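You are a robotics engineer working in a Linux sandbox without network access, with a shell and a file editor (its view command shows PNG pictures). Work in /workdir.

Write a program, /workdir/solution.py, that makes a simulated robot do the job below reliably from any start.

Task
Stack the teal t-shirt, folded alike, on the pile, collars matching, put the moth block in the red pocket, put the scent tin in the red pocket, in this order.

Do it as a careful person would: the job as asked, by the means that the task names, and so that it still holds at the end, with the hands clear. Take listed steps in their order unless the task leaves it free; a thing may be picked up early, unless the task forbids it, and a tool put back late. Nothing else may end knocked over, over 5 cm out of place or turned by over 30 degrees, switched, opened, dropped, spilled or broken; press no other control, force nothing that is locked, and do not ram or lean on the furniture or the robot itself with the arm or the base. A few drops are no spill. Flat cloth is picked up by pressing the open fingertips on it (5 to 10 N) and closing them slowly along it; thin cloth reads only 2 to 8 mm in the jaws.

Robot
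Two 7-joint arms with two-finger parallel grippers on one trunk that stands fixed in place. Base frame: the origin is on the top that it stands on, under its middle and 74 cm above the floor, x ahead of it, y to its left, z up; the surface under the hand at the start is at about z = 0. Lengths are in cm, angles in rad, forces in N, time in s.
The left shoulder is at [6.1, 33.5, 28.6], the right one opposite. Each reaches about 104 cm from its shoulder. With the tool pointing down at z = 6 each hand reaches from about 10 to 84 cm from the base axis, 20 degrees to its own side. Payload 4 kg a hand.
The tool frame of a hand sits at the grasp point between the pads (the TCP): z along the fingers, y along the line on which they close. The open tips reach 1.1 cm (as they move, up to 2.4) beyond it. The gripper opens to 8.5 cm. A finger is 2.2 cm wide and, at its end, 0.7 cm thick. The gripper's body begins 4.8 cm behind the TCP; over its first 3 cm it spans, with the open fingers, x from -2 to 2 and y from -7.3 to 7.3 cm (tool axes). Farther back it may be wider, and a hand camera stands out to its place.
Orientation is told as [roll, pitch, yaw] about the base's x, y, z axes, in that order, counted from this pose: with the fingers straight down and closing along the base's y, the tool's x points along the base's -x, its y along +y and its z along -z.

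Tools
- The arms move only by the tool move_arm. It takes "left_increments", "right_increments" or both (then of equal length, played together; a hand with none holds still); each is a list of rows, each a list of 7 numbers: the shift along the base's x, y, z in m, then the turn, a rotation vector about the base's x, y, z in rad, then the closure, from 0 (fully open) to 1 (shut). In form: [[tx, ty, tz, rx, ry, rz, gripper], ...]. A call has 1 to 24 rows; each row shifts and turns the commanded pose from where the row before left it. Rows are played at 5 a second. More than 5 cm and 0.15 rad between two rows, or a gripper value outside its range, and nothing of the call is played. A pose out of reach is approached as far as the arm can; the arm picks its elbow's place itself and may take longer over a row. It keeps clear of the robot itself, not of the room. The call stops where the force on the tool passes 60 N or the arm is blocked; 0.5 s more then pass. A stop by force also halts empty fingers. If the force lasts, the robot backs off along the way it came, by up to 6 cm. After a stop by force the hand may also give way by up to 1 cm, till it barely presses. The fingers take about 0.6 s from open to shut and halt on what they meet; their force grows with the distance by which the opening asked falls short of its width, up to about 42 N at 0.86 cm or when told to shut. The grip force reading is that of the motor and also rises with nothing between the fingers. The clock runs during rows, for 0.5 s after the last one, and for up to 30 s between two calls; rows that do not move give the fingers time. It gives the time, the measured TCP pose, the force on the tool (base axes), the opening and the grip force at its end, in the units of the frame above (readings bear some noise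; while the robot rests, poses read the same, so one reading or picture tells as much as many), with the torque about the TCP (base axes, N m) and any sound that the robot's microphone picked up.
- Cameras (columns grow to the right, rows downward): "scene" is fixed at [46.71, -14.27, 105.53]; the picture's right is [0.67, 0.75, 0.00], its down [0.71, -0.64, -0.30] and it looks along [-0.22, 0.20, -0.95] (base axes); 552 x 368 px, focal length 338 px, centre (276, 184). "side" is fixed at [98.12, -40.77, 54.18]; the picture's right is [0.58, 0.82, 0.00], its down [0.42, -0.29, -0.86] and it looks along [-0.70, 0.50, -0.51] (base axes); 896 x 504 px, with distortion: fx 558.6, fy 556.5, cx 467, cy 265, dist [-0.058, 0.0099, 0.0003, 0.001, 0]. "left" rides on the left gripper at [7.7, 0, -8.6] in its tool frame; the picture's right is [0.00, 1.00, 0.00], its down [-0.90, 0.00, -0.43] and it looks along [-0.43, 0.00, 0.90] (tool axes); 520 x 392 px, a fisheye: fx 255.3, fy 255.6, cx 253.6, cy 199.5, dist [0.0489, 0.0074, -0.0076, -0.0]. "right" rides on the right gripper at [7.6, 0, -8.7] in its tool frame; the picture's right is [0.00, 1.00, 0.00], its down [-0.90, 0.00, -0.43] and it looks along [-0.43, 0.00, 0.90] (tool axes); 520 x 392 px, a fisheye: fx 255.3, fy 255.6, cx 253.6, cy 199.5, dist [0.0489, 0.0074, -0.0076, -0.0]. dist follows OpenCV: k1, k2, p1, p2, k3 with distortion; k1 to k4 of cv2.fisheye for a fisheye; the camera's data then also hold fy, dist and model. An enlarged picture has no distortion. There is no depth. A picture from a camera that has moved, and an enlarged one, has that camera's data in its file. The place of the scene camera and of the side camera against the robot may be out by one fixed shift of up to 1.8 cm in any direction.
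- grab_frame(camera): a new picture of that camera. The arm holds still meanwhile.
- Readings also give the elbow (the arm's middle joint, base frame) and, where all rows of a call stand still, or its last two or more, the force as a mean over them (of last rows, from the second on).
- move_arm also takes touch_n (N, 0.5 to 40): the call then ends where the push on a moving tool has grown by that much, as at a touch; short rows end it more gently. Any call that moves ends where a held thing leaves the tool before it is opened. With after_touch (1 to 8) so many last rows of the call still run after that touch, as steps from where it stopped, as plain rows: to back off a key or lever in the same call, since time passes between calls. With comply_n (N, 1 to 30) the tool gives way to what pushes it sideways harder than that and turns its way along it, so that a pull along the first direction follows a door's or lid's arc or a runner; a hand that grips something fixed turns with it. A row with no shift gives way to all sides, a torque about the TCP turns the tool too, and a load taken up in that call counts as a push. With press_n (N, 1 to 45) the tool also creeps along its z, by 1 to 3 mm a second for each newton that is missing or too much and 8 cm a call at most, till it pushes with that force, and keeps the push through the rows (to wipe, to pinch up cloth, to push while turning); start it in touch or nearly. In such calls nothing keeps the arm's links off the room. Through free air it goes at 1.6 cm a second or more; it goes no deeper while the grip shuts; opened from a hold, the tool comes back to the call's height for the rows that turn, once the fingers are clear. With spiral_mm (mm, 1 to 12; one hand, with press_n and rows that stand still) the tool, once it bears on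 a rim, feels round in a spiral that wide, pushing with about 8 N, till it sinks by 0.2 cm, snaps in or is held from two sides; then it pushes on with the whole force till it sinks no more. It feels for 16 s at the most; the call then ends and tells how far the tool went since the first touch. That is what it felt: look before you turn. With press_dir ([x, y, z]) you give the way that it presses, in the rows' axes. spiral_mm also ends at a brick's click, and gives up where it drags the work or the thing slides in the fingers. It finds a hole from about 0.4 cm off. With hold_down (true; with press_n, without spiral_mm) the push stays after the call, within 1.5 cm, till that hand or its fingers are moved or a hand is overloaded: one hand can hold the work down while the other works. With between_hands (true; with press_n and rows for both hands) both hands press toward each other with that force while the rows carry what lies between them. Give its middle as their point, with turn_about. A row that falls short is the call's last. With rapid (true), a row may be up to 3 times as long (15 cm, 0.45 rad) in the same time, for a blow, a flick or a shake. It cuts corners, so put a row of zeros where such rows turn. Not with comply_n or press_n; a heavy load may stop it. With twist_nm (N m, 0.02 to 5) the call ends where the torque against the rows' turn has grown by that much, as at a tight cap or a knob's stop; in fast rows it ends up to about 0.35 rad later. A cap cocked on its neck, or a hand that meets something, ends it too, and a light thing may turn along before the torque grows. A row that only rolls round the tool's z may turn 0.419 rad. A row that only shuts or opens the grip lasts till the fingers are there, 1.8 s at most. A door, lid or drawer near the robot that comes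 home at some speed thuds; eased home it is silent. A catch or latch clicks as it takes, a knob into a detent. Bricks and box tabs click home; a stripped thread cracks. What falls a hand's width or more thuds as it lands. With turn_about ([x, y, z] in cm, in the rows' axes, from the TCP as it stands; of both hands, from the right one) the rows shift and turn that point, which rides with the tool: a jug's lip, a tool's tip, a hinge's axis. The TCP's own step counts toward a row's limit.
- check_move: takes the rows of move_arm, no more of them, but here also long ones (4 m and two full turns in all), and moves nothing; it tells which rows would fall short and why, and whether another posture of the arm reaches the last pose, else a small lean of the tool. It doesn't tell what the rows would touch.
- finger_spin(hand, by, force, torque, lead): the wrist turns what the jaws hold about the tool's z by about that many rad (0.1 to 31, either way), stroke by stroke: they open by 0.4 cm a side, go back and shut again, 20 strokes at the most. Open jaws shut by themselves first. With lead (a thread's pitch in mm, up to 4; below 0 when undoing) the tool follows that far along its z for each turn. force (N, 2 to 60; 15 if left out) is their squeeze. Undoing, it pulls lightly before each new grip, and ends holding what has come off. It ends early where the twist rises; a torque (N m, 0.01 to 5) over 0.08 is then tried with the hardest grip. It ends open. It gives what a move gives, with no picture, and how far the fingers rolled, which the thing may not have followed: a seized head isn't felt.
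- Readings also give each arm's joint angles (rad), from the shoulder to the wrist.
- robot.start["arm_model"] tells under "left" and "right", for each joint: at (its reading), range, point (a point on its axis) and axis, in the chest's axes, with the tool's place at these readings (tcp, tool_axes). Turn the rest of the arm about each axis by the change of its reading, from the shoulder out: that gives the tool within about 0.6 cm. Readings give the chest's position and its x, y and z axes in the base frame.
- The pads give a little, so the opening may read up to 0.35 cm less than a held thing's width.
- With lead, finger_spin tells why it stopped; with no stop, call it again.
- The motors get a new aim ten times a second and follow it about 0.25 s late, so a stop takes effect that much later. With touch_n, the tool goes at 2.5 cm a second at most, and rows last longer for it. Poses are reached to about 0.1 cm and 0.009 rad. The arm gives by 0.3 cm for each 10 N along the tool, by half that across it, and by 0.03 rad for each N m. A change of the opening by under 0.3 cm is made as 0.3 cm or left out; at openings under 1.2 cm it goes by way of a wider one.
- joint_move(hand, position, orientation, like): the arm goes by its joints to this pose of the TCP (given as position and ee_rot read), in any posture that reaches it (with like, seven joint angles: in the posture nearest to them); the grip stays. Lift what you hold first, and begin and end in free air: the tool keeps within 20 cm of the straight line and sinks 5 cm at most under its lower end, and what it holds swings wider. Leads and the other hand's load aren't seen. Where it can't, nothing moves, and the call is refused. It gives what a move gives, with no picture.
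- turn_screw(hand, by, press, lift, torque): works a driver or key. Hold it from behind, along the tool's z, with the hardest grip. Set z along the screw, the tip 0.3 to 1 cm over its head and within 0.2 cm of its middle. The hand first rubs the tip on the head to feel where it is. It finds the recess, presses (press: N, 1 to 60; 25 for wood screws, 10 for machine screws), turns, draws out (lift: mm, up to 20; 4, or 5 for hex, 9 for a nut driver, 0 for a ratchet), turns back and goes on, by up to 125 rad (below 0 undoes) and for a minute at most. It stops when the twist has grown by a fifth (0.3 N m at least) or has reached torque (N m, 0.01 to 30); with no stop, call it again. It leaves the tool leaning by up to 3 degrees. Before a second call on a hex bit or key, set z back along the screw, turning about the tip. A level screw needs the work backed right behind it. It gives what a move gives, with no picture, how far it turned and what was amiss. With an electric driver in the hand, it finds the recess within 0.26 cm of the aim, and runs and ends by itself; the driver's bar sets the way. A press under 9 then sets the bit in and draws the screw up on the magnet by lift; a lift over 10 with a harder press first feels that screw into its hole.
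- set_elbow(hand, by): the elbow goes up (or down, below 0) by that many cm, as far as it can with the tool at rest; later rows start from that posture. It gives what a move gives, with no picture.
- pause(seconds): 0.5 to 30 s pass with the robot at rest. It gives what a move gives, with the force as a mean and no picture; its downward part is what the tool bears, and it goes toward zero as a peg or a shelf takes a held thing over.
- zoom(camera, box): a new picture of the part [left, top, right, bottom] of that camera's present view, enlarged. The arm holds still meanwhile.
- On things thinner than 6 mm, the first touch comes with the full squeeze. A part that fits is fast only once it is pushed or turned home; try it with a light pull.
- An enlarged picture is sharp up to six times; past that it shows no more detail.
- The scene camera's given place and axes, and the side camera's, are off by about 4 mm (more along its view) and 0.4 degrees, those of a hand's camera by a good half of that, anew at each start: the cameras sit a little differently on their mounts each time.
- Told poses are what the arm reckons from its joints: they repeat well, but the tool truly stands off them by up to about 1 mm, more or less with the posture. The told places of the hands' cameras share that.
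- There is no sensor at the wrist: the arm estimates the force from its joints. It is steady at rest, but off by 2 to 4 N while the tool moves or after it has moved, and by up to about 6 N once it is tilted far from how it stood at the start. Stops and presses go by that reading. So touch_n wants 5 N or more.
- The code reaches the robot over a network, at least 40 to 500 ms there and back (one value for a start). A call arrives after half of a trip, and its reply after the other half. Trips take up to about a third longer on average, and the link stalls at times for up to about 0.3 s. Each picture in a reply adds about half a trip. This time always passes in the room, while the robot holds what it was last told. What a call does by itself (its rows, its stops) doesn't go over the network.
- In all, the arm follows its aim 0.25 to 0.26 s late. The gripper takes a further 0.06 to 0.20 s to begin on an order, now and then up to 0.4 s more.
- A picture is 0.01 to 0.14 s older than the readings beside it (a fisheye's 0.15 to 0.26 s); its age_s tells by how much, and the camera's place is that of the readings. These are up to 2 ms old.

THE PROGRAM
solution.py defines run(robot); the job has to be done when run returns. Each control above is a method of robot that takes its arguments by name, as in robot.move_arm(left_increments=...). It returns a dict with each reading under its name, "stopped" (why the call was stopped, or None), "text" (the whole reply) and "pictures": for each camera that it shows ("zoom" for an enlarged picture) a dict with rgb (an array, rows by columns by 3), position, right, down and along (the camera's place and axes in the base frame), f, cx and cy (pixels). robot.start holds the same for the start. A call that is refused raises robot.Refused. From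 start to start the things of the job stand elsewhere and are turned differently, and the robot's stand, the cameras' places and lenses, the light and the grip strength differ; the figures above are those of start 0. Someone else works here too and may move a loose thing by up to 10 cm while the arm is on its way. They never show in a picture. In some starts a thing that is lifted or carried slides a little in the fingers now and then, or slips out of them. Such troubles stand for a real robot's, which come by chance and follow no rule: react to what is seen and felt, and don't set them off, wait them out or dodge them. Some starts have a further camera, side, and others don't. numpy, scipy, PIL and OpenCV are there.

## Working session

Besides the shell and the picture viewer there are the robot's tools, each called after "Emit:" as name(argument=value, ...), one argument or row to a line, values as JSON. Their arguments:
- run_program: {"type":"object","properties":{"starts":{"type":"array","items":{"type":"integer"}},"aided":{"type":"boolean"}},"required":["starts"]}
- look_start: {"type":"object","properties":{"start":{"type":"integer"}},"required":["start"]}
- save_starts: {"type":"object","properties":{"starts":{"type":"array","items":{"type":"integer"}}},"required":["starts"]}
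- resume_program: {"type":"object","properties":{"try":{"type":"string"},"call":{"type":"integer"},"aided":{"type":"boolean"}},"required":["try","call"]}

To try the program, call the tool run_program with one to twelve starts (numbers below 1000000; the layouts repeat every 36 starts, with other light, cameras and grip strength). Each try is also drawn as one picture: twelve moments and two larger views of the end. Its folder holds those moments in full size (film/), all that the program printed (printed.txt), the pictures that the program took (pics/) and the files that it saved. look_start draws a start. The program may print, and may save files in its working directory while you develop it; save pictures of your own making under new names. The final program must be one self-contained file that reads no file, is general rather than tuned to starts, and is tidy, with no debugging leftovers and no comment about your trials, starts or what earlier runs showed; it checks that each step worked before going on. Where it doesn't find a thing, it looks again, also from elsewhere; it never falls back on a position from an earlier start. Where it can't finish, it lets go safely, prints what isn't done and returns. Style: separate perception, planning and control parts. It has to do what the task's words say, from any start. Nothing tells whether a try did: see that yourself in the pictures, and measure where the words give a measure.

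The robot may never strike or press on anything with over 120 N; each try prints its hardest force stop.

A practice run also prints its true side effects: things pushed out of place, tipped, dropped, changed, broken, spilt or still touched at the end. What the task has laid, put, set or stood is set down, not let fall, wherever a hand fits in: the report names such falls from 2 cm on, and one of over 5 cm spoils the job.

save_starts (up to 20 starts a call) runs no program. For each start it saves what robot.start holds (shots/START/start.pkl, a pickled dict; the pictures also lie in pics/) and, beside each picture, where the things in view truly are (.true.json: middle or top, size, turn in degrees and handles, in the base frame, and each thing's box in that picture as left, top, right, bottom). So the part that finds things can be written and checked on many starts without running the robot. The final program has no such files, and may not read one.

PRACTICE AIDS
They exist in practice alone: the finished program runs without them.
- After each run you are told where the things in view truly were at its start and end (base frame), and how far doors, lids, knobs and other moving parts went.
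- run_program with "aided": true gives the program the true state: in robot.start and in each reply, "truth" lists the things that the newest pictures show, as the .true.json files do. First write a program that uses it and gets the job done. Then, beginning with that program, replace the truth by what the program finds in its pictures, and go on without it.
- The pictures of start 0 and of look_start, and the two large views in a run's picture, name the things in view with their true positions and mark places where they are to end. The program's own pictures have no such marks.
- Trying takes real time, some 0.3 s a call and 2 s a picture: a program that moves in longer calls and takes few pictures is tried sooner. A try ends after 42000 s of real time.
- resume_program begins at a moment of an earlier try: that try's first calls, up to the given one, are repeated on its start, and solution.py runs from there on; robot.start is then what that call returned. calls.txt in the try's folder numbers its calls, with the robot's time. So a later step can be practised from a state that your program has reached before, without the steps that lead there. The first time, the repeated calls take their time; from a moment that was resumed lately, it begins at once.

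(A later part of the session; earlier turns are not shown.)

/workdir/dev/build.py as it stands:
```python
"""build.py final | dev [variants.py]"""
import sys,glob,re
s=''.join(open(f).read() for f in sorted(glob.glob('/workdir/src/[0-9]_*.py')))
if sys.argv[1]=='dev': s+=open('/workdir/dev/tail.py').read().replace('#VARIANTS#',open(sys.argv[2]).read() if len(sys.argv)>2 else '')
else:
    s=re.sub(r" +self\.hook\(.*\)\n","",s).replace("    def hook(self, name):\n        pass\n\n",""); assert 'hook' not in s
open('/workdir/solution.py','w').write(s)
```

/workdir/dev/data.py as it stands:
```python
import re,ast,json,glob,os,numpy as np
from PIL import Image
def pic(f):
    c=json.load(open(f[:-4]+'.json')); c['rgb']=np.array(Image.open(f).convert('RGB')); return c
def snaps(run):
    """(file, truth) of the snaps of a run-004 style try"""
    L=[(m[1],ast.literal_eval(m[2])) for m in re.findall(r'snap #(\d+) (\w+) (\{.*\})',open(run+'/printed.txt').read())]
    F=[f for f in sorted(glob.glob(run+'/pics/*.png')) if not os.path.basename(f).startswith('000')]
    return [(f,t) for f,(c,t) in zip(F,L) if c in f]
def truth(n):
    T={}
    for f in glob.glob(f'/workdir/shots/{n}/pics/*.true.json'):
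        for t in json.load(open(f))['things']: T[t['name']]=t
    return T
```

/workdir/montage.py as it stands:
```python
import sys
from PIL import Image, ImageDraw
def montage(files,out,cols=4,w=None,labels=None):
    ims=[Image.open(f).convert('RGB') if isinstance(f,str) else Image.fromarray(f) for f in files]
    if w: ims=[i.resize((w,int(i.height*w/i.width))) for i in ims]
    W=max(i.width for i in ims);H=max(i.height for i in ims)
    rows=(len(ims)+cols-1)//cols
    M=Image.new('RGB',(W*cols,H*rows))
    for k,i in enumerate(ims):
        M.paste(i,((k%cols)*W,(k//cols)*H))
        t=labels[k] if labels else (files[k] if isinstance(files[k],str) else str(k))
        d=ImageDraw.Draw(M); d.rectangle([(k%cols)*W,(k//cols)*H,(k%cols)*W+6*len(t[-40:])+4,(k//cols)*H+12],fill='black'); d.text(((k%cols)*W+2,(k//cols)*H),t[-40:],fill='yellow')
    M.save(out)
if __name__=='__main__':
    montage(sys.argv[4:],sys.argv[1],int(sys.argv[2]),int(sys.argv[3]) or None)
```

```bash
cd /workdir && cat dev/v14.py && cat dev/tail.py && ls runs | tail -30 && cat dev/final.py
```

```text
VARIANTS={None:{}, 79:dict(fall=('moth block',-17.4,0)), 81:dict(width=1), 122:dict(width=1,crowd=(4.5,0.5)), 108:dict(width=1,crowd=(4.5,2.0)), 109:dict(width=1,crowd=(5.2,-2.0)),
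 124:dict(width=1,crowd=(5.6,1.5)), 110:dict(rim=1.9), 118:dict(rim=-1.9), 111:dict(fall=('moth block',-15.6,0)), 120:dict(fall=('moth block',-21,1)), 121:dict(fall=('scent tin',-15.6,0)), 127:dict(fall=('moth block',-20,-1))}
Job.stack_shirt = lambda self: None
_choose = Job.choose_grasp
def _choose_grasp(self, item):
    if TUNE.pop('width', None): self.grasps_tried.append(_choose(self, item))
    g = _choose(self, item); _log('GRASP', item.name, g); return g
Job.choose_grasp = _choose_grasp
_hover = Job.hover_over
def _hover_over(self, item):
    g = _hover(self, item); return g.moved(TUNE.pop('off', 0) * unit(g.heading))
Job.hover_over = _hover_over
_deliver = Job.deliver
def _deliver2(self, item, held):
    f = TUNE.get('fall')
    if f and f[0] == item.name:
        TUNE['fall'] = None; way, _ = plan_delivery(held, self.pocket, self.pocket.at(*f[1:]), POCKET_FLOOR)
        self.arms.follow(*({'right': p} for p in way), step=3.5); self.arms.follow({'right': way[-1].but(gap=7.5)}, counts=(2,)); raise Trouble('dropped on purpose')
    to = None
    if item == BLOCK and TUNE.get('crowd'):
        b, t = self.places[BLOCK].origin, self.places[TIN].origin; to = Frame(t, angle(b - t)).at(*TUNE.pop('crowd'))
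    if item == TIN and TUNE.get('rim'): to = self.dish_frame.at(0, TUNE.pop('rim'))
    if to is not None:
        self.arms.follow({'right': held.moved(rise=2)}, {'right': held.moved(rise=2).but(xy=to)}); self.arms.follow({'right': held.but(xy=to)}, touch_n=9)
        o = self.arms.pose('right').but(gap=self.arms.width('right') + 1.2); self.arms.follow({'right': o}, {'right': o.moved(-6 * o.lean, 6.0)}, counts=(3,)); raise Trouble('crowded on purpose')
    if item == BLOCK and not hasattr(self, 'dish_frame'): self.dish_frame = Frame(self.places[TIN].origin, angle(self.places[BLOCK].origin - self.places[TIN].origin))
    _deliver(self, item, held)
Job.deliver = _deliver2


# ============================ development only ============================
import os as _os, time as _time, traceback as _tb, inspect as _inspect
VARIANTS = {}
#VARIANTS#
_START = int(_os.getcwd().split('start')[-1].split('_')[0])
TUNE = dict(VARIANTS.get(_START, VARIANTS.get(None, {})))
globals().update(TUNE.get('set', {}))
_LOG = open('log.txt', 'w')
def _log(*a): print(*a, file=_LOG, flush=True)
class _Spy:
    def __init__(s, robot): s.r = robot; s.start = robot.start; s.Refused = robot.Refused; s.n = 0; s.t0 = _time.time(); s.clock = robot.start['clock']; s.pics = 0; s.job = None
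    def __getattr__(s, name):
        def call(**kw):
            s.n += 1; t = _time.time()
            if t - s.t0 > TUNE.get('cap', 5200): raise RuntimeError('time cap')
            who = [f.function for f in _inspect.stack(0)[1:9] if f.function not in ('follow', 'run', '_run', '<lambda>', 'advance_shirt', 'stack_shirt', '<module>')][:3]
            try: r = getattr(s.r, name)(**kw)
            except s.Refused as e:
                _log(f'#{s.n} {name} {who} REFUSED {e}'); raise
            head = f"#{s.n} [{_time.time()-s.t0:.0f}s] {'<'.join(who)} {name} real {_time.time()-t:.0f}"
            if name in ('grab_frame', 'zoom'):
                T = {x['name']: x for x in r.get('truth') or []}
                _log(head, kw, {k: {a: b for a, b in v.items() if a in ('centre', 'own_corners', 'neck', 'top_z', 'lies_open', 'yaw', 'corners')} for k, v in T.items() if k[:4] in ('teal', 'moth', 'scen')})
                return r
            if 'clock' in r:
                line = ''
                for h in HANDS:
                    if kw.get('hand') == h or h + '_increments' in kw:
                        line += f" | {h[0]} {np.round(r[h+'_position'],1).tolist()} w {r[h+'_grip_width']} g {r[h+'_gripper_force']} F {r[h+'_ft_force']} q {np.round(r[h+'_joint angles'],1).tolist()}".replace(', ', ' ')
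                _log(head, f"sim {r['clock']-s.clock:.1f}", 'STOP ' + str(r['stopped']) if r['stopped'] else '', line); s.clock = r['clock']
                for l in r['text'].split('\n'):
                    if l and not l.startswith(('clock', 'left_', 'right_', 'chest')) and 'joints allow' not in l: _log('    !', l[:300])
            return r
        return call
_ROUND = ['']
def _save(name, view, z):
    cv2.imwrite(name + ('' if name[:5] == 'shirt' else _ROUND[0]) + '.png', (view.map(z)[..., ::-1] * 205).clip(0, 255).astype(np.uint8))
_see = Job.see_shirt
def _see_shirt(self):
    view, outline = _see(self); self.k = getattr(self, 'k', 0) + 1; _save(f'shirt{self.k}', view, 0.3)
    h = self.flat and find_hem(outline, self.flat.yaw, 21)
    _log('PACKET', self.flat and find_packet(outline, self.flat.yaw))
    _log('SHIRT', self.k, h, h and side_edges(outline, h, 2, 41)[::12, 1:].round(1).T.tolist()); return view, outline
Job.see_shirt = _see_shirt
def _shot(self, name):
    r = self.arms.robot; cam = 'side' if 'side' in r.start['pictures'] else 'scene'
    cv2.imwrite(f'{name}{_ROUND[0]}_side.png', r.grab_frame(camera=cam)['pictures'][cam]['rgb'][..., ::-1])
def _zoom(self, name, hand, point, half):
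    v = self.arms.look(hand); u = v.pixels(point); box = [int(max(0, u[0] - half)), int(max(0, u[1] - half)), int(min(520, u[0] + half)), int(min(392, u[1] + half))]
    cv2.imwrite(name + _ROUND[0] + '_zoom.png', self.arms.robot.zoom(camera=hand, box=box)['pictures']['zoom']['rgb'][..., ::-1]); return v
def _low_look(self, name):
    p = self.pile; self.arms.swing('right', reaching('right', Pose(p.at(-12, -12), 14.0, p.yaw + 0.8, 0.9 * unit(p.yaw + 0.8), FULL_GAP)))
    _zoom(self, name + '_low', 'right', np.r_[p.origin, PILE_TOP], 150)
def _top_look(self, name):
    self.look_down('right', self.pile.origin, 34.0); v = _zoom(self, name, 'right', np.r_[self.pile.origin, PILE_TOP], 115); _save(name, v, PILE_TOP + 1)
    o = find_shirt(v, 5.6); l = self.pile.local(o); _log('MISFITS', name, self.pile, (np.array([-l[:, 0].min() - 11.45, l[:, 0].max() - 11.45, -l[:, 1].min() - 9.45, l[:, 1].max() - 9.45]).round(1), round(area(o)), _fault(v, self.pile)))
_fault = find_fault
def find_fault(view, pile):
    f = _fault(view, pile); _ROUND[0] += 'b'
    if TUNE.pop('redo', None): TUNE.update(TUNE.get('then', {})); return 'redo on purpose'
    return f if TUNE.get('may_redo') else None
def _hook(self, name):
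    _log('HOOK', name); a = self.arms
    drop = TUNE.get('drop')
    if drop and drop[0] == name:
        TUNE['drop'] = None; a.follow({drop[1]: a.pose(drop[1]).moved(rise=0.3, gap=4.0)}, counts=(3,)); raise Trouble('dropped on purpose')
    if name == 'hanging':
        v = a.look('right'); _save('hanging', v, POCKET_RIM); _log('POCKET', self.pocket, find_pocket(v), find_pocket_by_end(v, self.pocket.yaw))
    if name in ('strip', 'packet'): _zoom(self, name, 'left', np.r_[self.shirt_at, 0], 130)
    if name in ('hanging', 'turning', 'laid') or name == 'hoisted' and not self.is_untouched: _shot(self, name + str(getattr(self, 'k', '') if name == 'hoisted' else ''))
    if name == 'stacked': _top_look(self, name)
    if name == 'patted':
        _top_look(self, name); _low_look(self, name)
Job.hook = _hook
_fold = Job.fold_side
def _fold_side(self, *a):
    if TUNE.get('until_flat') and not TUNE.get('drop') and not TUNE.get('redo'): raise RuntimeError('far enough')
    _fold(self, *a)
Job.fold_side = _fold_side
_site = choose_folding_site
def choose_folding_site(table):
    s = _site(table); __import__('pickle').dump((table.far, table.left, [vars(o) for o in table.obstacles]), open('table.pkl', 'wb')); _log('SITE', s.origin, round(s.yaw, 2), 'far', round(table.far), 'left', round(table.left)); return s
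_feasible = if_feasible
def if_feasible(table, plan, *a):
    r = _feasible(table, plan, *a)
    try:
        p = {h: q.pose for h, q in plan(*a).items()}
        _log('FEASIBLE', plan.__name__, bool(r), {h: q.xy.round().tolist() for h, q in p.items()}, 'gap %.1f' % arm_gap(*(arm_line(h, p[h].xy[None], 3.0, p[h].lean[None]) for h in HANDS))[0], 'room %.1f' % min(table.room(q.xy) for q in p.values()))
    except Trouble as t: _log('FEASIBLE', plan.__name__, t)
    return r
_run = run
def run(robot):
    _log('TUNE', TUNE)
    try: _run(_Spy(robot))
    except Exception:
        _log(_tb.format_exc()); print(_tb.format_exc()[-120:])
013_start49
013_start50
013_start52
013_start54
013_start55
013_start72
014_start114
014_start40
014_start50
014_start73
014_start74
014_start75
014_start76
014_start77
014_start79
014_start80
014_start81
014_start86
015_start108
015_start109
015_start110
015_start111
015_start118
015_start120
015_start121
015_start122
015_start124
015_start127
015_start79
015_start81
"""final.py NNN : measures the stacked shirts of a final-build run from its pictures"""
import sys,glob; sys.path[:0]=['/workdir','/workdir/dev']
import data,numpy as np,cv2,solution as S
from montage import montage
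ims=[];labs=[]
for d in sorted(glob.glob(f'/workdir/runs/{sys.argv[1]}_start*'),key=lambda d:int(d.split('start')[-1])):
    pile=None; top=None
    for f in sorted(glob.glob(d+'/pics/*_right.png'))[1:]:
        p=data.pic(f)
        if p['position'][2]<36 or p['along'][2]>-.9: continue
        v=S.View(p)
        if p['position'][2]>48:
            pile=S.find_pile(v) or pile; k=S.find_pocket(v)
            if pile and k and abs(k.yaw-pile.yaw)<.08: pile.yaw=k.yaw
        elif pile and S.norm(v.origin[:2]-pile.origin)<4 and 44<p['position'][2]<47: top=v
    n=d.split('start')[-1]
    if top is None: print(n,'no top view'); continue
    o=S.find_shirt(top,5.6); l=pile.local(o); e=S.side_edges(o,pile,-8,9.5); box=S.bounding_frame(o,pile.yaw)
    over=np.array([-l[:,0].min()-11.45,l[:,0].max()-11.45,-l[:,1].min()-9.45,l[:,1].max()-9.45])
    w=e[:,1]-e[:,2]; 
    res=[(s*e[:,c]-np.polyval(np.polyfit(e[:,0],s*e[:,c],1),e[:,0])).max() for c,s in((1,1),(2,-1))]
    print(f'{n:>4} over(collar,fold,R,L)',over.round(1),f'size {box.length:.1f}x{box.width:.1f} turn {np.degrees(box.yaw-pile.yaw):.0f} width c/m/f {w[:6].mean():.1f} {np.median(w):.1f} {w[-6:].mean():.1f} worst inset {9.45-np.abs(e[:,1:]).min():.1f} bulge {max(res):.1f} fill {S.area(o)/box.length/box.width:.2f}',S.find_fault(top,pile))
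    g=np.stack(np.meshgrid(np.linspace(16,-16,384),np.linspace(14,-14,336),indexing='ij'),-1); P=pile.origin+g[...,:1]*pile.along+g[...,1:]*pile.across
    u=top.pixels(np.dstack([P,np.full(P.shape[:2],5.6)])).astype(np.float32); im=(cv2.remap(top.rgb,u[...,0],u[...,1],cv2.INTER_CUBIC)*225).clip(0,255).astype(np.uint8).copy()
    cv2.rectangle(im,(int(168-9.45*12),int(192-11.45*12)),(int(168+9.45*12),int(192+11.45*12)),(255,255,255),1); ims.append(im); labs.append(n)
montage(ims,'/workdir/tmp/m.png',4,None,labs)
```

```bash
cd /workdir && python3 dev/build.py dev dev/v14.py
```

```text
(no output)
```

Emit:
run_program(
  starts=[79,111,120,122,127,109],
  aided=true,
)

```text
start 79: the program ran to its end; ended at 138 s after 77 calls; force stops 0; side effects: none; picture: runs/016_start79/film.png
truly, at the start (base frame, cm): teal t-shirt middle [43.1, 36.7, 3.2], its own corners (two of the hem, then the upper outer ends) [[42.7, 44.6, 0.1], [43.5, 37.4, 0.1], [33.2, 31.8, 0.1], [50.9, 42.2, 0.1]], the middle of its top edge [40.8, 28.3, 0.5], 21% lying open; moth block middle [16.7, -18.7, 1.5], turned 79.0 degrees; red pocket top [49.2, -22.7, 0.6], turned 97.0 degrees; scent tin middle [25.6, -20.4, 1.6], turned 79.0 degrees; long dish middle [21.2, -19.6, 0.6], turned 79.0 degrees
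truly, at the end (base frame, cm): teal t-shirt middle [43.1, 36.7, 3.2], its own corners (two of the hem, then the upper outer ends) [[42.7, 44.6, 0.1], [43.5, 37.4, 0.1], [33.2, 31.8, 0.1], [50.9, 42.2, 0.1]], the middle of its top edge [40.8, 28.3, 0.5], 21% lying open; moth block middle [52.4, -22.5, 2.1], turned -76.0 degrees; red pocket top [49.2, -22.7, 0.6], turned 97.0 degrees; scent tin middle [43.3, -23.5, 1.8], turned 128.0 degrees; folded orange t-shirt middle [51.2, -37.9, 3.7], turned 98.0 degrees; linen tray middle [50.7, -34.1, 1.6], turned 97.0 degrees; folded blue t-shirt middle [50.7, -37.9, 1.6], turned 96.0 degrees; long dish middle [21.1, -19.6, 0.6], turned 79.0 degrees
Trying again: dropped on purpose.
Trying again: the fingers missed the scent tin.
Done.

start 111: the program ran to its end; ended at 80 s after 47 calls; force stops 0; side effects: moth block was let fall 3 cm into its place; picture: runs/016_start111/film.png
truly, at the start (base frame, cm): teal t-shirt middle [47.1, 30.6, 3.2], its own corners (two of the hem, then the upper outer ends) [[44.8, 38.3, 0.1], [47.3, 31.4, 0.1], [38.6, 23.6, 0.1], [53.3, 37.8, 0.1]], the middle of its top edge [46.8, 22.0, 0.5], 21% lying open; moth block middle [21.4, -38.2, 1.5], turned 15.0 degrees; red pocket top [55.6, -22.8, 0.6], turned 89.0 degrees; scent tin middle [23.7, -46.9, 1.6], turned 15.0 degrees; folded orange t-shirt middle [55.4, -38.1, 3.7], turned 89.0 degrees; folded blue t-shirt middle [55.2, -37.5, 1.6], turned 88.0 degrees; linen tray middle [55.4, -34.3, 1.6], turned 89.0 degrees; long dish middle [22.6, -42.6, 0.6], turned 15.0 degrees
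truly, at the end (base frame, cm): teal t-shirt middle [47.1, 30.6, 3.2], its own corners (two of the hem, then the upper outer ends) [[44.8, 38.3, 0.1], [47.3, 31.4, 0.1], [38.6, 23.6, 0.1], [53.3, 37.8, 0.1]], the middle of its top edge [46.8, 22.0, 0.5], 21% lying open; moth block middle [40.5, -22.1, 2.7], turned 90.0 degrees; red pocket top [55.6, -22.8, 0.6], turned 89.0 degrees; scent tin middle [23.7, -46.9, 1.6], turned 15.0 degrees; folded orange t-shirt middle [55.4, -38.1, 3.7], turned 89.0 degrees; linen tray middle [55.4, -34.3, 1.6], turned 89.0 degrees; folded blue t-shirt middle [55.2, -37.5, 1.6], turned 88.0 degrees; long dish middle [22.6, -42.6, 0.6], turned 15.0 degrees
Trying again: dropped on purpose.
Trying again: the fingers cannot get at the moth block.
Trying again: the fingers cannot get at the moth block.
Trying again: the fingers cannot get at the moth block.
Trying again: the fingers cannot get at the moth block.
Trying again: the fingers cannot get at the moth block.
Trying again: the fingers cannot get at the moth block.
Stopped: the moth block was not seen in the pocket.
Not done: putting the moth block in the red pocket; putting the scent tin in the red pocket.

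start 120: the program ran to its end; ended at 101 s after 51 calls; force stops 0; side effects: none; picture: runs/016_start120/film.png
truly, at the start (base frame, cm): teal t-shirt middle [39.1, 41.1, 3.2], its own corners (two of the hem, then the upper outer ends) [[40.1, 48.9, 0.1], [39.6, 41.7, 0.1], [28.5, 38.0, 0.1], [47.7, 45.1, 0.1]], the middle of its top edge [35.4, 33.2, 0.5], 21% lying open; moth block middle [20.5, -38.0, 1.5], turned 130.0 degrees; red pocket top [51.3, -25.7, 0.6], turned 93.0 degrees; scent tin middle [27.4, -32.2, 1.6], turned 130.0 degrees; folded orange t-shirt middle [52.1, -40.9, 3.7], turned 94.0 degrees; linen tray middle [51.9, -37.2, 1.6], turned 93.0 degrees; folded blue t-shirt middle [51.7, -40.7, 1.6], turned 92.0 degrees; long dish middle [24.0, -35.1, 0.6], turned 130.0 degrees
truly, at the end (base frame, cm): teal t-shirt middle [39.1, 41.1, 3.2], its own corners (two of the hem, then the upper outer ends) [[40.1, 48.9, 0.1], [39.6, 41.7, 0.1], [28.5, 38.0, 0.1], [47.7, 45.1, 0.1]], the middle of its top edge [35.4, 33.2, 0.5], 21% lying open; moth block middle [54.8, -26.3, 1.7], turned -87.0 degrees; red pocket top [51.3, -25.7, 0.6], turned 93.0 degrees; scent tin middle [45.8, -26.4, 1.8], turned -143.0 degrees; folded orange t-shirt middle [52.1, -40.9, 3.7], turned 94.0 degrees; linen tray middle [51.9, -37.2, 1.6], turned 93.0 degrees; folded blue t-shirt middle [51.7, -40.7, 1.6], turned 92.0 degrees; long dish middle [24.0, -35.1, 0.6], turned 130.0 degrees
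Trying again: dropped on purpose.
Done.

start 122: the program ran to its end; ended at 148 s after 73 calls; force stops 0; side effects: none; picture: runs/016_start122/film.png
truly, at the start (base frame, cm): teal t-shirt middle [33.6, 39.1, 3.2], its own corners (two of the hem, then the upper outer ends) [[31.3, 46.7, 0.1], [33.8, 39.9, 0.1], [25.1, 32.0, 0.1], [39.8, 46.3, 0.1]], the middle of its top edge [33.4, 30.4, 0.5], 21% lying open; moth block middle [16.5, -19.0, 1.5], turned -102.0 degrees; red pocket top [44.2, -19.6, 0.6], turned 82.0 degrees; scent tin middle [7.7, -17.1, 1.6], turned -102.0 degrees; linen tray middle [42.6, -31.0, 1.6], turned 82.0 degrees; folded orange t-shirt middle [42.1, -34.7, 3.7], turned 82.0 degrees; folded blue t-shirt middle [42.0, -33.6, 1.6], turned 81.0 degrees; long dish middle [12.1, -18.0, 0.6], turned -102.0 degrees
truly, at the end (base frame, cm): teal t-shirt middle [33.6, 39.1, 3.2], its own corners (two of the hem, then the upper outer ends) [[31.3, 46.7, 0.1], [33.8, 39.9, 0.1], [25.1, 32.0, 0.1], [39.8, 46.3, 0.1]], the middle of its top edge [33.4, 30.4, 0.5], 21% lying open; moth block middle [47.1, -20.4, 1.7], turned 82.0 degrees; red pocket top [44.2, -19.6, 0.6], turned 82.0 degrees; scent tin middle [38.3, -18.9, 1.8], turned -87.0 degrees; folded orange t-shirt middle [42.1, -34.7, 3.7], turned 82.0 degrees; linen tray middle [42.6, -31.0, 1.6], turned 82.0 degrees; folded blue t-shirt middle [42.0, -33.6, 1.6], turned 81.0 degrees; long dish middle [12.1, -18.0, 0.6], turned -102.0 degrees
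Trying again: crowded on purpose.
Trying again: a move was stopped: stopped in row 6 (right hand): the held thing left the tool; the commanded pose is now the measured one.
Done.

start 127: the program ran to its end; ended at 126 s after 63 calls; force stops 0; side effects: none; picture: runs/016_start127/film.png
truly, at the start (base frame, cm): teal t-shirt middle [49.8, 51.6, 3.2], its own corners (two of the hem, then the upper outer ends) [[51.4, 59.3, 0.1], [50.3, 52.1, 0.1], [39.0, 49.3, 0.1], [58.7, 54.9, 0.1]], the middle of its top edge [45.5, 44.0, 0.5], 21% lying open; moth block middle [16.7, -12.7, 1.5], turned 105.0 degrees; red pocket top [48.1, -7.8, 0.6], turned 92.0 degrees; scent tin middle [25.4, -10.4, 1.6], turned 105.0 degrees; long dish middle [21.0, -11.5, 0.6], turned 105.0 degrees; linen tray middle [48.5, -19.3, 1.6], turned 92.0 degrees; folded orange t-shirt middle [48.7, -23.0, 3.7], turned 93.0 degrees; folded blue t-shirt middle [48.2, -22.7, 1.6], turned 91.0 degrees
truly, at the end (base frame, cm): teal t-shirt middle [49.8, 51.6, 3.2], its own corners (two of the hem, then the upper outer ends) [[51.4, 59.3, 0.1], [50.3, 52.1, 0.1], [39.0, 49.3, 0.1], [58.7, 54.9, 0.1]], the middle of its top edge [45.5, 44.0, 0.5], 21% lying open; moth block middle [51.6, -8.0, 1.7], turned -88.0 degrees; red pocket top [48.1, -7.8, 0.6], turned 92.0 degrees; scent tin middle [42.6, -8.0, 1.8], turned 165.0 degrees; folded orange t-shirt middle [48.7, -23.0, 3.7], turned 93.0 degrees; linen tray middle [48.5, -19.3, 1.6], turned 92.0 degrees; folded blue t-shirt middle [48.2, -22.7, 1.6], turned 91.0 degrees; long dish middle [21.0, -11.5, 0.6], turned 105.0 degrees
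Trying again: dropped on purpose.
Done.

start 109: the program ran to its end; ended at 119 s after 65 calls; force stops 0; side effects: none; picture: runs/016_start109/film.png
truly, at the start (base frame, cm): teal t-shirt middle [50.7, 38.8, 3.2], its own corners (two of the hem, then the upper outer ends) [[47.5, 46.0, 0.1], [50.8, 39.5, 0.1], [43.1, 30.7, 0.1], [56.0, 46.6, 0.1]], the middle of its top edge [51.4, 30.1, 0.5], 21% lying open; moth block middle [26.9, -29.7, 1.5], turned -80.0 degrees; red pocket top [54.7, -17.9, 0.6], turned 76.0 degrees; scent tin middle [18.1, -31.2, 1.6], turned -80.0 degrees; folded orange t-shirt middle [50.9, -32.7, 3.7], turned 76.0 degrees; linen tray middle [51.8, -29.0, 1.6], turned 76.0 degrees; folded blue t-shirt middle [51.0, -31.8, 1.6], turned 75.0 degrees; long dish middle [22.5, -30.5, 0.6], turned -80.0 degrees
truly, at the end (base frame, cm): teal t-shirt middle [50.7, 38.8, 3.2], its own corners (two of the hem, then the upper outer ends) [[47.5, 46.0, 0.1], [50.8, 39.5, 0.1], [43.1, 30.7, 0.1], [56.0, 46.6, 0.1]], the middle of its top edge [51.4, 30.1, 0.5], 21% lying open; moth block middle [57.7, -19.1, 1.7], turned 76.0 degrees; red pocket top [54.7, -17.9, 0.6], turned 76.0 degrees; scent tin middle [49.0, -16.8, 1.8], turned -19.0 degrees; folded orange t-shirt middle [50.9, -32.7, 3.7], turned 76.0 degrees; linen tray middle [51.8, -29.0, 1.6], turned 76.0 degrees; folded blue t-shirt middle [51.0, -31.8, 1.6], turned 75.0 degrees; long dish middle [22.6, -30.7, 0.6], turned -82.0 degrees
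Trying again: crowded on purpose.
Done.
```

```bash
cd /workdir && python3 dev/build.py final && awk 'length>120' solution.py; python3 -m pyflakes solution.py 2>&1 | head; grep -n -i -E "hook|debug|truth|open\(|imwrite|start [0-9]" solution.py; wc -l solution.py; md5sum solution.py; cp solution.py tmp/solution_017.py; cp -r src tmp/src_017
```

```text
python3.13: No module named pyflakes
1456 solution.py
969a18433fa5cd47add70b73b64e97db  solution.py
```

Emit:
run_program(
  starts=[20,21,22,23,24,25,26,27,28,29,30,31],
)

```text
start 20: the program ran to its end; ended at 469 s after 192 calls; force stops 0; side effects: none; picture: runs/017_start20/film.png
truly, at the start (base frame, cm): teal t-shirt middle [43.0, 37.2, 3.2], its own corners (two of the hem, then the upper outer ends) [[42.1, 45.1, 0.1], [43.3, 37.9, 0.1], [33.5, 31.7, 0.1], [50.4, 43.1, 0.1]], the middle of its top edge [41.3, 28.7, 0.5], 21% lying open; moth block middle [18.5, -29.8, 1.5], turned -4.0 degrees; red pocket top [48.2, -17.8, 0.6], turned 94.0 degrees; scent tin middle [17.8, -38.7, 1.6], turned -4.0 degrees; folded orange t-shirt middle [49.3, -33.0, 3.7], turned 94.0 degrees; linen tray middle [49.0, -29.2, 1.6], turned 94.0 degrees; folded blue t-shirt middle [48.8, -32.8, 1.6], turned 93.0 degrees; long dish middle [18.2, -34.2, 0.6], turned -4.0 degrees
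truly, at the end (base frame, cm): teal t-shirt middle [50.1, -33.6, 5.9], its own corners (two of the hem, then the upper outer ends) [[41.4, -36.4, 5.8], [41.8, -30.7, 6.0], [54.3, -28.7, 5.8], [48.9, -36.0, 5.2]], the middle of its top edge [37.8, -34.5, 4.9], 30% lying open; moth block middle [51.2, -18.0, 1.7], turned 94.0 degrees; red pocket top [48.2, -17.8, 0.6], turned 94.0 degrees; scent tin middle [42.3, -18.4, 1.8], turned 96.0 degrees; folded orange t-shirt middle [49.3, -33.0, 3.7], turned 94.0 degrees; linen tray middle [49.0, -29.2, 1.6], turned 94.0 degrees; folded blue t-shirt middle [48.8, -32.8, 1.6], turned 93.0 degrees; long dish middle [18.2, -34.2, 0.6], turned -4.0 degrees
Trying again: a move was stopped: stopped in row 16 (left hand): the held thing left the tool; the commanded pose is now the measured one.
Done.

start 21: the program ran to its end; ended at 314 s after 139 calls; force stops 0; side effects: none; picture: runs/017_start21/film.png
truly, at the start (base frame, cm): teal t-shirt middle [41.9, 41.7, 3.2], its own corners (two of the hem, then the upper outer ends) [[39.1, 49.1, 0.1], [42.0, 42.5, 0.1], [33.9, 34.1, 0.1], [47.6, 49.2, 0.1]], the middle of its top edge [42.2, 33.0, 0.5], 20% lying open; moth block middle [25.6, -27.1, 1.5], turned -15.0 degrees; red pocket top [53.1, -16.9, 0.6], turned 80.0 degrees; scent tin middle [23.3, -35.8, 1.6], turned -15.0 degrees; folded orange t-shirt middle [50.5, -31.9, 3.7], turned 81.0 degrees; linen tray middle [51.1, -28.2, 1.6], turned 80.0 degrees; folded blue t-shirt middle [50.5, -30.8, 1.6], turned 79.0 degrees; long dish middle [24.4, -31.4, 0.6], turned -15.0 degrees
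truly, at the end (base frame, cm): teal t-shirt middle [51.1, -32.1, 6.0], its own corners (two of the hem, then the upper outer ends) [[42.7, -34.2, 5.5], [45.5, -28.0, 6.0], [49.4, -26.6, 5.7], [51.6, -31.7, 6.4]], the middle of its top edge [39.1, -31.1, 4.9], 28% lying open; moth block middle [55.8, -17.3, 1.7], turned 80.0 degrees; red pocket top [53.1, -16.9, 0.6], turned 80.0 degrees; scent tin middle [47.1, -15.5, 1.8], turned 72.0 degrees; folded orange t-shirt middle [50.5, -31.9, 3.7], turned 81.0 degrees; linen tray middle [51.1, -28.2, 1.6], turned 80.0 degrees; folded blue t-shirt middle [50.5, -30.8, 1.6], turned 79.0 degrees; long dish middle [24.4, -31.4, 0.6], turned -15.0 degrees
Done.

start 22: the program ran to its end; ended at 320 s after 139 calls; force stops 0; side effects: none; picture: runs/017_start22/film.png
truly, at the start (base frame, cm): teal t-shirt middle [47.0, 32.2, 3.2], its own corners (two of the hem, then the upper outer ends) [[48.9, 39.9, 0.1], [47.5, 32.7, 0.1], [36.1, 30.3, 0.1], [56.0, 35.2, 0.1]], the middle of its top edge [42.4, 24.8, 0.5], 21% lying open; moth block middle [29.1, -29.1, 1.5], turned -77.0 degrees; red pocket top [54.2, -31.6, 0.6], turned 91.0 degrees; scent tin middle [20.3, -31.2, 1.6], turned -77.0 degrees; folded orange t-shirt middle [54.5, -46.9, 3.7], turned 92.0 degrees; linen tray middle [54.4, -43.1, 1.6], turned 91.0 degrees; folded blue t-shirt middle [54.2, -46.5, 1.6], turned 90.0 degrees; long dish middle [24.7, -30.2, 0.6], turned -77.0 degrees
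truly, at the end (base frame, cm): teal t-shirt middle [55.8, -47.1, 6.0], its own corners (two of the hem, then the upper outer ends) [[46.5, -49.7, 5.8], [47.5, -44.8, 5.8], [54.4, -44.7, 6.1], [53.8, -47.1, 6.0]], the middle of its top edge [44.2, -48.2, 4.9], 26% lying open; moth block middle [57.1, -31.8, 1.7], turned -89.0 degrees; red pocket top [54.2, -31.6, 0.6], turned 91.0 degrees; scent tin middle [48.0, -31.8, 1.8], turned 7.0 degrees; folded orange t-shirt middle [54.5, -46.9, 3.7], turned 92.0 degrees; linen tray middle [54.4, -43.1, 1.6], turned 91.0 degrees; folded blue t-shirt middle [54.2, -46.5, 1.6], turned 90.0 degrees; long dish middle [24.7, -30.2, 0.6], turned -77.0 degrees
Done.

start 23: the program ran to its end; ended at 320 s after 139 calls; force stops 0; side effects: none; picture: runs/017_start23/film.png
truly, at the start (base frame, cm): teal t-shirt middle [49.4, 42.8, 3.2], its own corners (two of the hem, then the upper outer ends) [[49.4, 50.7, 0.1], [49.8, 43.4, 0.1], [39.2, 38.4, 0.1], [57.4, 47.8, 0.1]], the middle of its top edge [46.6, 34.5, 0.5], 21% lying open; moth block middle [22.2, -10.5, 1.5], turned -8.0 degrees; red pocket top [49.9, -10.8, 0.6], turned 81.0 degrees; scent tin middle [20.9, -19.4, 1.6], turned -8.0 degrees; folded orange t-shirt middle [47.5, -25.9, 3.7], turned 82.0 degrees; linen tray middle [48.1, -22.1, 1.6], turned 81.0 degrees; folded blue t-shirt middle [47.5, -24.7, 1.6], turned 80.0 degrees; long dish middle [21.5, -14.9, 0.6], turned -8.0 degrees
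truly, at the end (base frame, cm): teal t-shirt middle [48.4, -25.5, 5.9], its own corners (two of the hem, then the upper outer ends) [[39.5, -27.7, 6.0], [39.9, -20.3, 5.7], [49.0, -20.0, 6.4], [49.4, -29.4, 5.9]], the middle of its top edge [37.2, -22.9, 4.9], 29% lying open; moth block middle [52.7, -11.1, 1.7], turned 80.0 degrees; red pocket top [49.9, -10.8, 0.6], turned 81.0 degrees; scent tin middle [43.9, -9.4, 1.8], turned 47.0 degrees; folded orange t-shirt middle [47.5, -25.9, 3.7], turned 82.0 degrees; linen tray middle [48.1, -22.1, 1.6], turned 81.0 degrees; folded blue t-shirt middle [47.5, -24.7, 1.6], turned 80.0 degrees; long dish middle [21.5, -14.9, 0.6], turned -8.0 degrees
Done.

start 24: the program ran to its end; ended at 333 s after 135 calls; force stops 0; side effects: none; picture: runs/017_start24/film.png
truly, at the start (base frame, cm): teal t-shirt middle [35.4, 46.8, 3.2], its own corners (two of the hem, then the upper outer ends) [[31.9, 53.9, 0.1], [35.4, 47.6, 0.1], [28.1, 38.4, 0.1], [40.3, 54.8, 0.1]], the middle of its top edge [36.5, 38.2, 0.5], 21% lying open; moth block middle [17.3, -24.1, 1.5], turned 6.0 degrees; red pocket top [41.9, -14.0, 0.6], turned 86.0 degrees; scent tin middle [18.3, -33.1, 1.6], turned 6.0 degrees; folded orange t-shirt middle [41.0, -29.2, 3.7], turned 87.0 degrees; linen tray middle [41.2, -25.5, 1.6], turned 86.0 degrees; folded blue t-shirt middle [40.9, -28.5, 1.6], turned 86.0 degrees; long dish middle [17.8, -28.6, 0.6], turned 6.0 degrees
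truly, at the end (base frame, cm): teal t-shirt middle [41.6, -29.3, 5.9], its own corners (two of the hem, then the upper outer ends) [[32.0, -31.5, 6.1], [32.4, -24.8, 6.0], [40.0, -23.4, 5.8], [40.6, -28.0, 6.3]], the middle of its top edge [31.0, -29.2, 5.1], 27% lying open; moth block middle [45.0, -14.5, 1.7], turned 86.0 degrees; red pocket top [41.9, -14.0, 0.6], turned 86.0 degrees; scent tin middle [36.1, -13.9, 1.8], turned 95.0 degrees; folded orange t-shirt middle [41.0, -29.2, 3.7], turned 87.0 degrees; linen tray middle [41.2, -25.5, 1.6], turned 86.0 degrees; folded blue t-shirt middle [40.9, -28.5, 1.6], turned 86.0 degrees; long dish middle [17.8, -28.6, 0.6], turned 6.0 degrees
Done.

start 25: the program ran to its end; ended at 31 s after 13 calls; force stops 0; side effects: none; picture: runs/017_start25/film.png
truly, at the start (base frame, cm): teal t-shirt middle [13.4, 13.2, 3.2], its own corners (two of the hem, then the upper outer ends) [[5.5, 12.5, 0.1], [12.7, 13.6, 0.1], [18.7, 3.6, 0.1], [7.6, 20.7, 0.1]], the middle of its top edge [21.8, 11.3, 0.5], 21% lying open; moth block middle [70.3, -6.4, 1.5], turned -74.0 degrees; red pocket top [63.6, 18.8, 0.6], turned 174.0 degrees; scent tin middle [61.7, -8.8, 1.6], turned -74.0 degrees; long dish middle [66.0, -7.6, 0.6], turned -74.0 degrees
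truly, at the end (base frame, cm): teal t-shirt middle [13.4, 13.2, 3.2], its own corners (two of the hem, then the upper outer ends) [[5.5, 12.5, 0.1], [12.7, 13.6, 0.1], [18.7, 3.6, 0.1], [7.6, 20.7, 0.1]], the middle of its top edge [21.8, 11.3, 0.5], 21% lying open; moth block middle [70.3, -6.4, 1.5], turned -74.0 degrees; red pocket top [63.6, 18.8, 0.6], turned 174.0 degrees; scent tin middle [61.7, -8.8, 1.6], turned -74.0 degrees
Stopped: the pile and the red pocket were not found.
Not done: finding the things; stacking the teal t-shirt on the pile; putting the moth block in the red pocket; putting the scent tin in the red pocket.

start 26: the program ran to its end; ended at 316 s after 139 calls; force stops 0; side effects: none; picture: runs/017_start26/film.png
truly, at the start (base frame, cm): teal t-shirt middle [51.4, 24.7, 3.2], its own corners (two of the hem, then the upper outer ends) [[50.7, 32.6, 0.1], [51.8, 25.4, 0.1], [41.7, 19.4, 0.1], [58.9, 30.5, 0.1]], the middle of its top edge [49.5, 16.3, 0.5], 21% lying open; moth block middle [24.2, -46.1, 1.5], turned 156.0 degrees; red pocket top [53.8, -33.7, 0.6], turned 88.0 degrees; scent tin middle [27.9, -37.9, 1.6], turned 156.0 degrees; folded orange t-shirt middle [53.3, -48.9, 3.7], turned 89.0 degrees; folded blue t-shirt middle [53.1, -48.3, 1.6], turned 87.0 degrees; linen tray middle [53.4, -45.2, 1.6], turned 88.0 degrees; long dish middle [26.0, -42.0, 0.6], turned 156.0 degrees
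truly, at the end (base frame, cm): teal t-shirt middle [54.0, -47.9, 5.9], its own corners (two of the hem, then the upper outer ends) [[43.6, -53.2, 5.4], [44.7, -45.9, 6.1], [53.6, -44.2, 6.1], [52.0, -47.5, 6.6]], the middle of its top edge [43.3, -46.6, 5.1], 28% lying open; moth block middle [56.7, -33.8, 1.7], turned -92.0 degrees; red pocket top [53.8, -33.7, 0.6], turned 88.0 degrees; scent tin middle [47.6, -33.5, 1.8], turned -103.0 degrees; folded orange t-shirt middle [53.3, -48.9, 3.7], turned 89.0 degrees; linen tray middle [53.4, -45.2, 1.6], turned 88.0 degrees; folded blue t-shirt middle [53.1, -48.3, 1.6], turned 87.0 degrees; long dish middle [26.0, -42.0, 0.6], turned 156.0 degrees
Done.

start 27: the program ran to its end; ended at 1592 s after 597 calls; force stops 0; side effects: none; picture: runs/017_start27/film.png
truly, at the start (base frame, cm): teal t-shirt middle [29.9, 73.4, 3.2], its own corners (two of the hem, then the upper outer ends) [[30.2, 81.4, 0.1], [30.3, 74.1, 0.1], [19.5, 69.5, 0.1], [38.1, 78.1, 0.1]], the middle of its top edge [26.8, 65.3, 0.5], 20% lying open; moth block middle [14.6, 4.9, 1.5], turned -14.0 degrees; red pocket top [42.6, 12.0, 0.6], turned 81.0 degrees; scent tin middle [12.4, -3.8, 1.6], turned -14.0 degrees; folded orange t-shirt middle [40.1, -3.1, 3.7], turned 81.0 degrees; folded blue t-shirt middle [40.1, -1.9, 1.6], turned 80.0 degrees; linen tray middle [40.7, 0.6, 1.6], turned 81.0 degrees; long dish middle [13.5, 0.6, 0.6], turned -14.0 degrees
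truly, at the end (base frame, cm): teal t-shirt middle [28.4, 33.9, 2.1], its own corners (two of the hem, then the upper outer ends) [[36.4, 27.7, 0.2], [37.8, 37.1, 3.9], [37.6, 29.5, 0.1], [16.5, 26.8, 0.1]], the middle of its top edge [21.0, 35.6, 0.6], 28% lying open; moth block middle [14.6, 4.9, 1.5], turned -14.0 degrees; red pocket top [42.6, 12.0, 0.6], turned 81.0 degrees; scent tin middle [12.4, -3.8, 1.6], turned -14.0 degrees; long dish middle [13.5, 0.6, 0.6], turned -14.0 degrees; linen tray middle [40.7, 0.6, 1.6], turned 81.0 degrees; folded orange t-shirt middle [40.1, -3.1, 3.7], turned 81.0 degrees; folded blue t-shirt middle [40.1, -1.9, 1.6], turned 80.0 degrees
Trying again: a move was stopped: stopped in row 5 (left hand): the arm was blocked (upper arm on the other arm); the commanded pose is now the measured one.
Trying again: a move was stopped: stopped in row 5 (right hand): the arm was blocked (hand on the other arm); the commanded pose is now the measured one.
Trying again: a move was stopped: stopped in row 6 (left hand): the arm was blocked (arm near the other arm); the commanded pose is now the measured one.
Trying again: a move was stopped: stopped in row 5 (right hand): the arm was blocked (hand on the other arm); the commanded pose is now the measured one.
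Trying again: the hands did not get to the cloth.
Trying again: a move was stopped: stopped in row 5 (left hand): the arm was blocked (upper arm on the other arm); the commanded pose is now the measured one.
Trying again: a move was stopped: stopped in row 5 (left hand): the arm was blocked (upper arm on the other arm); the commanded pose is now the measured one.
Trying again: a move was stopped: stopped in row 5 (right hand): the arm was blocked (hand on the other arm); the commanded pose is now the measured one.
Trying again: the hands did not get to the cloth.
Trying again: a move was stopped: stopped in row 4 (left hand): the arm was blocked (upper arm on the other arm); the commanded pose is now the measured one.
Trying again: a move was stopped: stopped in row 5 (right hand): the arm was blocked (hand on the other arm); the commanded pose is now the measured one.
Trying again: a move was stopped: stopped in row 5 (left hand): the arm was blocked (arm near the other arm); the commanded pose is now the measured one.
Trying again: a move was stopped: stopped in row 5 (left hand): the arm was blocked (upper arm on the other arm); the commanded pose is now the measured one.
Stopped: the t-shirt could not be folded.
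Not done: stacking the teal t-shirt on the pile; putting the moth block in the red pocket; putting the scent tin in the red pocket.

start 28: the program ran to its end; ended at 1162 s after 460 calls; force stops 0; side effects: none; picture: runs/017_start28/film.png
truly, at the start (base frame, cm): teal t-shirt middle [28.2, 48.0, 3.2], its own corners (two of the hem, then the upper outer ends) [[29.1, 55.8, 0.1], [28.6, 48.5, 0.1], [17.5, 44.9, 0.1], [36.7, 52.0, 0.1]], the middle of its top edge [24.4, 40.1, 0.5], 20% lying open; moth block middle [8.0, -18.6, 1.5], turned 115.0 degrees; red pocket top [40.5, -8.4, 0.6], turned 90.0 degrees; scent tin middle [16.1, -14.8, 1.6], turned 115.0 degrees; linen tray middle [40.5, -19.9, 1.6], turned 90.0 degrees; folded orange t-shirt middle [40.5, -23.6, 3.7], turned 90.0 degrees; folded blue t-shirt middle [40.3, -23.1, 1.6], turned 89.0 degrees; long dish middle [12.1, -16.7, 0.6], turned 115.0 degrees
truly, at the end (base frame, cm): teal t-shirt middle [38.0, 21.4, 0.8], its own corners (two of the hem, then the upper outer ends) [[56.9, 36.4, 0.7], [45.9, 18.9, 1.5], [14.1, 33.2, 0.5], [49.9, 2.4, 0.5]], the middle of its top edge [24.9, 9.7, 0.2], 65% lying open; moth block middle [8.0, -18.6, 1.5], turned 115.0 degrees; red pocket top [40.5, -8.4, 0.6], turned 90.0 degrees; scent tin middle [16.1, -14.8, 1.6], turned 115.0 degrees; linen tray middle [40.5, -19.9, 1.6], turned 90.0 degrees; folded orange t-shirt middle [40.5, -23.6, 3.7], turned 90.0 degrees; folded blue t-shirt middle [40.3, -23.1, 1.6], turned 89.0 degrees; long dish middle [12.1, -16.7, 0.6], turned 115.0 degrees
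Trying again: the hands did not get to the cloth.
Trying again: the hands did not get to the cloth.
Trying again: the hands did not get to the cloth.
Trying again: the shirt seems to have been moved.
Trying again: the hands did not get to the cloth.
Trying again: the shirt seems to have been moved.
Trying again: a move was stopped: stopped in row 1 (left hand): the arm was blocked (arm near the other arm); the commanded pose is now the measured one.
Trying again: the hands did not get to the cloth.
Trying again: the hands did not get to the cloth.
Trying again: the hands did not get to the cloth.
Trying again: the hands did not get to the cloth.
Trying again: the hands did not get to the cloth.
Trying again: the hands did not get to the cloth.
Stopped: the t-shirt could not be folded.
Not done: stacking the teal t-shirt on the pile; putting the moth block in the red pocket; putting the scent tin in the red pocket.

start 29: the program ran to its end; ended at 382 s after 139 calls; force stops 0; side effects: none; picture: runs/017_start29/film.png
truly, at the start (base frame, cm): teal t-shirt middle [44.0, 28.8, 3.2], its own corners (two of the hem, then the upper outer ends) [[42.5, 36.6, 0.1], [44.2, 29.5, 0.1], [34.8, 22.6, 0.1], [50.9, 35.3, 0.1]], the middle of its top edge [42.8, 20.2, 0.5], 21% lying open; moth block middle [25.1, -41.6, 1.5], turned -12.0 degrees; red pocket top [50.5, -23.5, 0.6], turned 94.0 degrees; scent tin middle [23.2, -50.4, 1.6], turned -12.0 degrees; long dish middle [24.2, -46.0, 0.6], turned -12.0 degrees
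truly, at the end (base frame, cm): teal t-shirt middle [52.6, -38.7, 6.0], its own corners (two of the hem, then the upper outer ends) [[44.6, -42.7, 6.3], [43.7, -37.7, 5.8], [49.9, -32.2, 5.6], [51.7, -40.1, 5.3]], the middle of its top edge [41.4, -38.7, 4.9], 28% lying open; moth block middle [53.7, -23.5, 1.7], turned 94.0 degrees; red pocket top [50.5, -23.5, 0.6], turned 94.0 degrees; scent tin middle [44.8, -24.1, 1.8], turned 108.0 degrees; folded orange t-shirt middle [51.6, -38.7, 3.7], turned 95.0 degrees; linen tray middle [51.3, -35.0, 1.6], turned 94.0 degrees; folded blue t-shirt middle [51.1, -38.6, 1.6], turned 93.0 degrees; long dish middle [24.2, -46.0, 0.6], turned -12.0 degrees
Done.

start 30: the program ran to its end; ended at 343 s after 139 calls; force stops 0; side effects: none; picture: runs/017_start30/film.png
truly, at the start (base frame, cm): teal t-shirt middle [45.5, 31.4, 3.2], its own corners (two of the hem, then the upper outer ends) [[47.0, 39.2, 0.1], [46.0, 32.0, 0.1], [34.7, 29.0, 0.1], [54.3, 34.8, 0.1]], the middle of its top edge [41.3, 23.8, 0.5], 21% lying open; moth block middle [20.9, -25.6, 1.5], turned 22.0 degrees; red pocket top [51.8, -37.4, 0.6], turned 94.0 degrees; scent tin middle [24.2, -34.0, 1.6], turned 22.0 degrees; linen tray middle [52.6, -48.8, 1.6], turned 94.0 degrees; folded orange t-shirt middle [53.0, -52.6, 3.7], turned 95.0 degrees; folded blue t-shirt middle [52.5, -52.4, 1.6], turned 93.0 degrees; long dish middle [22.5, -29.8, 0.6], turned 22.0 degrees
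truly, at the end (base frame, cm): teal t-shirt middle [53.8, -52.6, 6.1], its own corners (two of the hem, then the upper outer ends) [[44.9, -56.3, 6.0], [45.2, -50.2, 6.6], [52.4, -47.3, 5.7], [56.5, -54.0, 5.3]], the middle of its top edge [42.7, -53.5, 4.9], 26% lying open; moth block middle [54.9, -37.5, 1.7], turned 94.0 degrees; red pocket top [51.8, -37.4, 0.6], turned 94.0 degrees; scent tin middle [45.9, -38.1, 1.8], turned 118.0 degrees; folded orange t-shirt middle [53.0, -52.6, 3.7], turned 95.0 degrees; linen tray middle [52.6, -48.8, 1.6], turned 94.0 degrees; folded blue t-shirt middle [52.5, -52.4, 1.6], turned 93.0 degrees; long dish middle [22.5, -29.8, 0.6], turned 22.0 degrees
Done.

start 31: the program ran to its end; ended at 371 s after 139 calls; force stops 0; side effects: none; picture: runs/017_start31/film.png
truly, at the start (base frame, cm): teal t-shirt middle [43.4, 37.1, 3.2], its own corners (two of the hem, then the upper outer ends) [[41.3, 44.8, 0.1], [43.6, 37.8, 0.1], [34.7, 30.3, 0.1], [49.8, 44.0, 0.1]], the middle of its top edge [42.8, 28.4, 0.5], 21% lying open; moth block middle [25.2, -18.4, 1.5], turned -46.0 degrees; red pocket top [52.8, -18.0, 0.6], turned 83.0 degrees; scent tin middle [18.7, -24.6, 1.6], turned -46.0 degrees; folded orange t-shirt middle [51.0, -33.1, 3.7], turned 84.0 degrees; linen tray middle [51.4, -29.4, 1.6], turned 83.0 degrees; folded blue t-shirt middle [50.9, -32.1, 1.6], turned 82.0 degrees; long dish middle [22.0, -21.5, 0.6], turned -46.0 degrees
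truly, at the end (base frame, cm): teal t-shirt middle [52.2, -32.6, 5.9], its own corners (two of the hem, then the upper outer ends) [[42.8, -37.3, 6.2], [44.2, -29.3, 5.8], [52.4, -26.0, 5.8], [52.2, -32.0, 5.2]], the middle of its top edge [40.6, -32.4, 4.9], 28% lying open; moth block middle [55.8, -17.9, 1.7], turned 83.0 degrees; red pocket top [52.8, -18.0, 0.6], turned 83.0 degrees; scent tin middle [46.9, -16.9, 1.8], turned 2.0 degrees; folded orange t-shirt middle [51.0, -33.1, 3.7], turned 84.0 degrees; linen tray middle [51.4, -29.4, 1.6], turned 83.0 degrees; folded blue t-shirt middle [50.9, -32.1, 1.6], turned 82.0 degrees; long dish middle [22.0, -21.5, 0.6], turned -46.0 degrees
Done.
```

```bash
cd /workdir && python3 dev/final.py 017; ls runs/017_start25 runs/017_start25/pics
```

```text
  20 over(collar,fold,R,L) [ 0.2 -0.3  1.6  0.1] size 22.6x20.6 turn 1 width c/m/f 20.1 19.5 18.4 worst inset 0.9 bulge 0.4 fill 0.87 None
  21 over(collar,fold,R,L) [ 0.1 -0.5 -0.  -0.4] size 22.6x18.3 turn 2 width c/m/f 17.5 17.7 17.7 worst inset 1.2 bulge 0.3 fill 0.91 None
  22 over(collar,fold,R,L) [-0.9  0.2 -0.2 -1. ] size 21.9x17.7 turn -2 width c/m/f 17.0 17.0 16.0 worst inset 2.0 bulge 0.4 fill 0.90 None
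  23 over(collar,fold,R,L) [-0.6 -0.1  0.3  1.3] size 22.2x20.5 turn 0 width c/m/f 20.3 19.7 18.7 worst inset 0.5 bulge 0.2 fill 0.90 None
  24 over(collar,fold,R,L) [-1.  -0.4  0.8 -0.5] size 21.1x19.2 turn 3 width c/m/f 19.0 18.1 17.5 worst inset 1.4 bulge 0.2 fill 0.90 None
25 no top view
  26 over(collar,fold,R,L) [-0.1 -0.3 -0.1  1.6] size 22.2x20.4 turn 2 width c/m/f 20.1 18.8 17.0 worst inset 1.7 bulge 0.2 fill 0.85 None
27 no top view
28 no top view
  29 over(collar,fold,R,L) [-1.  -0.   0.8  0.3] size 21.9x20.0 turn -0 width c/m/f 19.7 18.3 16.6 worst inset 1.4 bulge 0.3 fill 0.85 None
  30 over(collar,fold,R,L) [-0.9 -0.5 -0.4 -0.4] size 21.4x18.2 turn 1 width c/m/f 18.0 17.3 16.7 worst inset 1.5 bulge 0.1 fill 0.91 None
  31 over(collar,fold,R,L) [-0.2  0.   0.5  0.3] size 22.4x19.5 turn 4 width c/m/f 19.1 18.8 18.4 worst inset 0.8 bulge 0.3 fill 0.90 None
runs/017_start25:
calls.txt
film
film.png
pics
printed.txt
solution.py

runs/017_start25/pics:
000_left.json
000_left.png
000_right.json
000_right.png
000_scene.json
000_scene.png
000_side.json
000_side.png
003_right.json
003_right.png
005_right.json
005_right.png
008_right.json
008_right.png
011_right.json
011_right.png
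013_right.json
013_right.png
016_right.json
016_right.png
```

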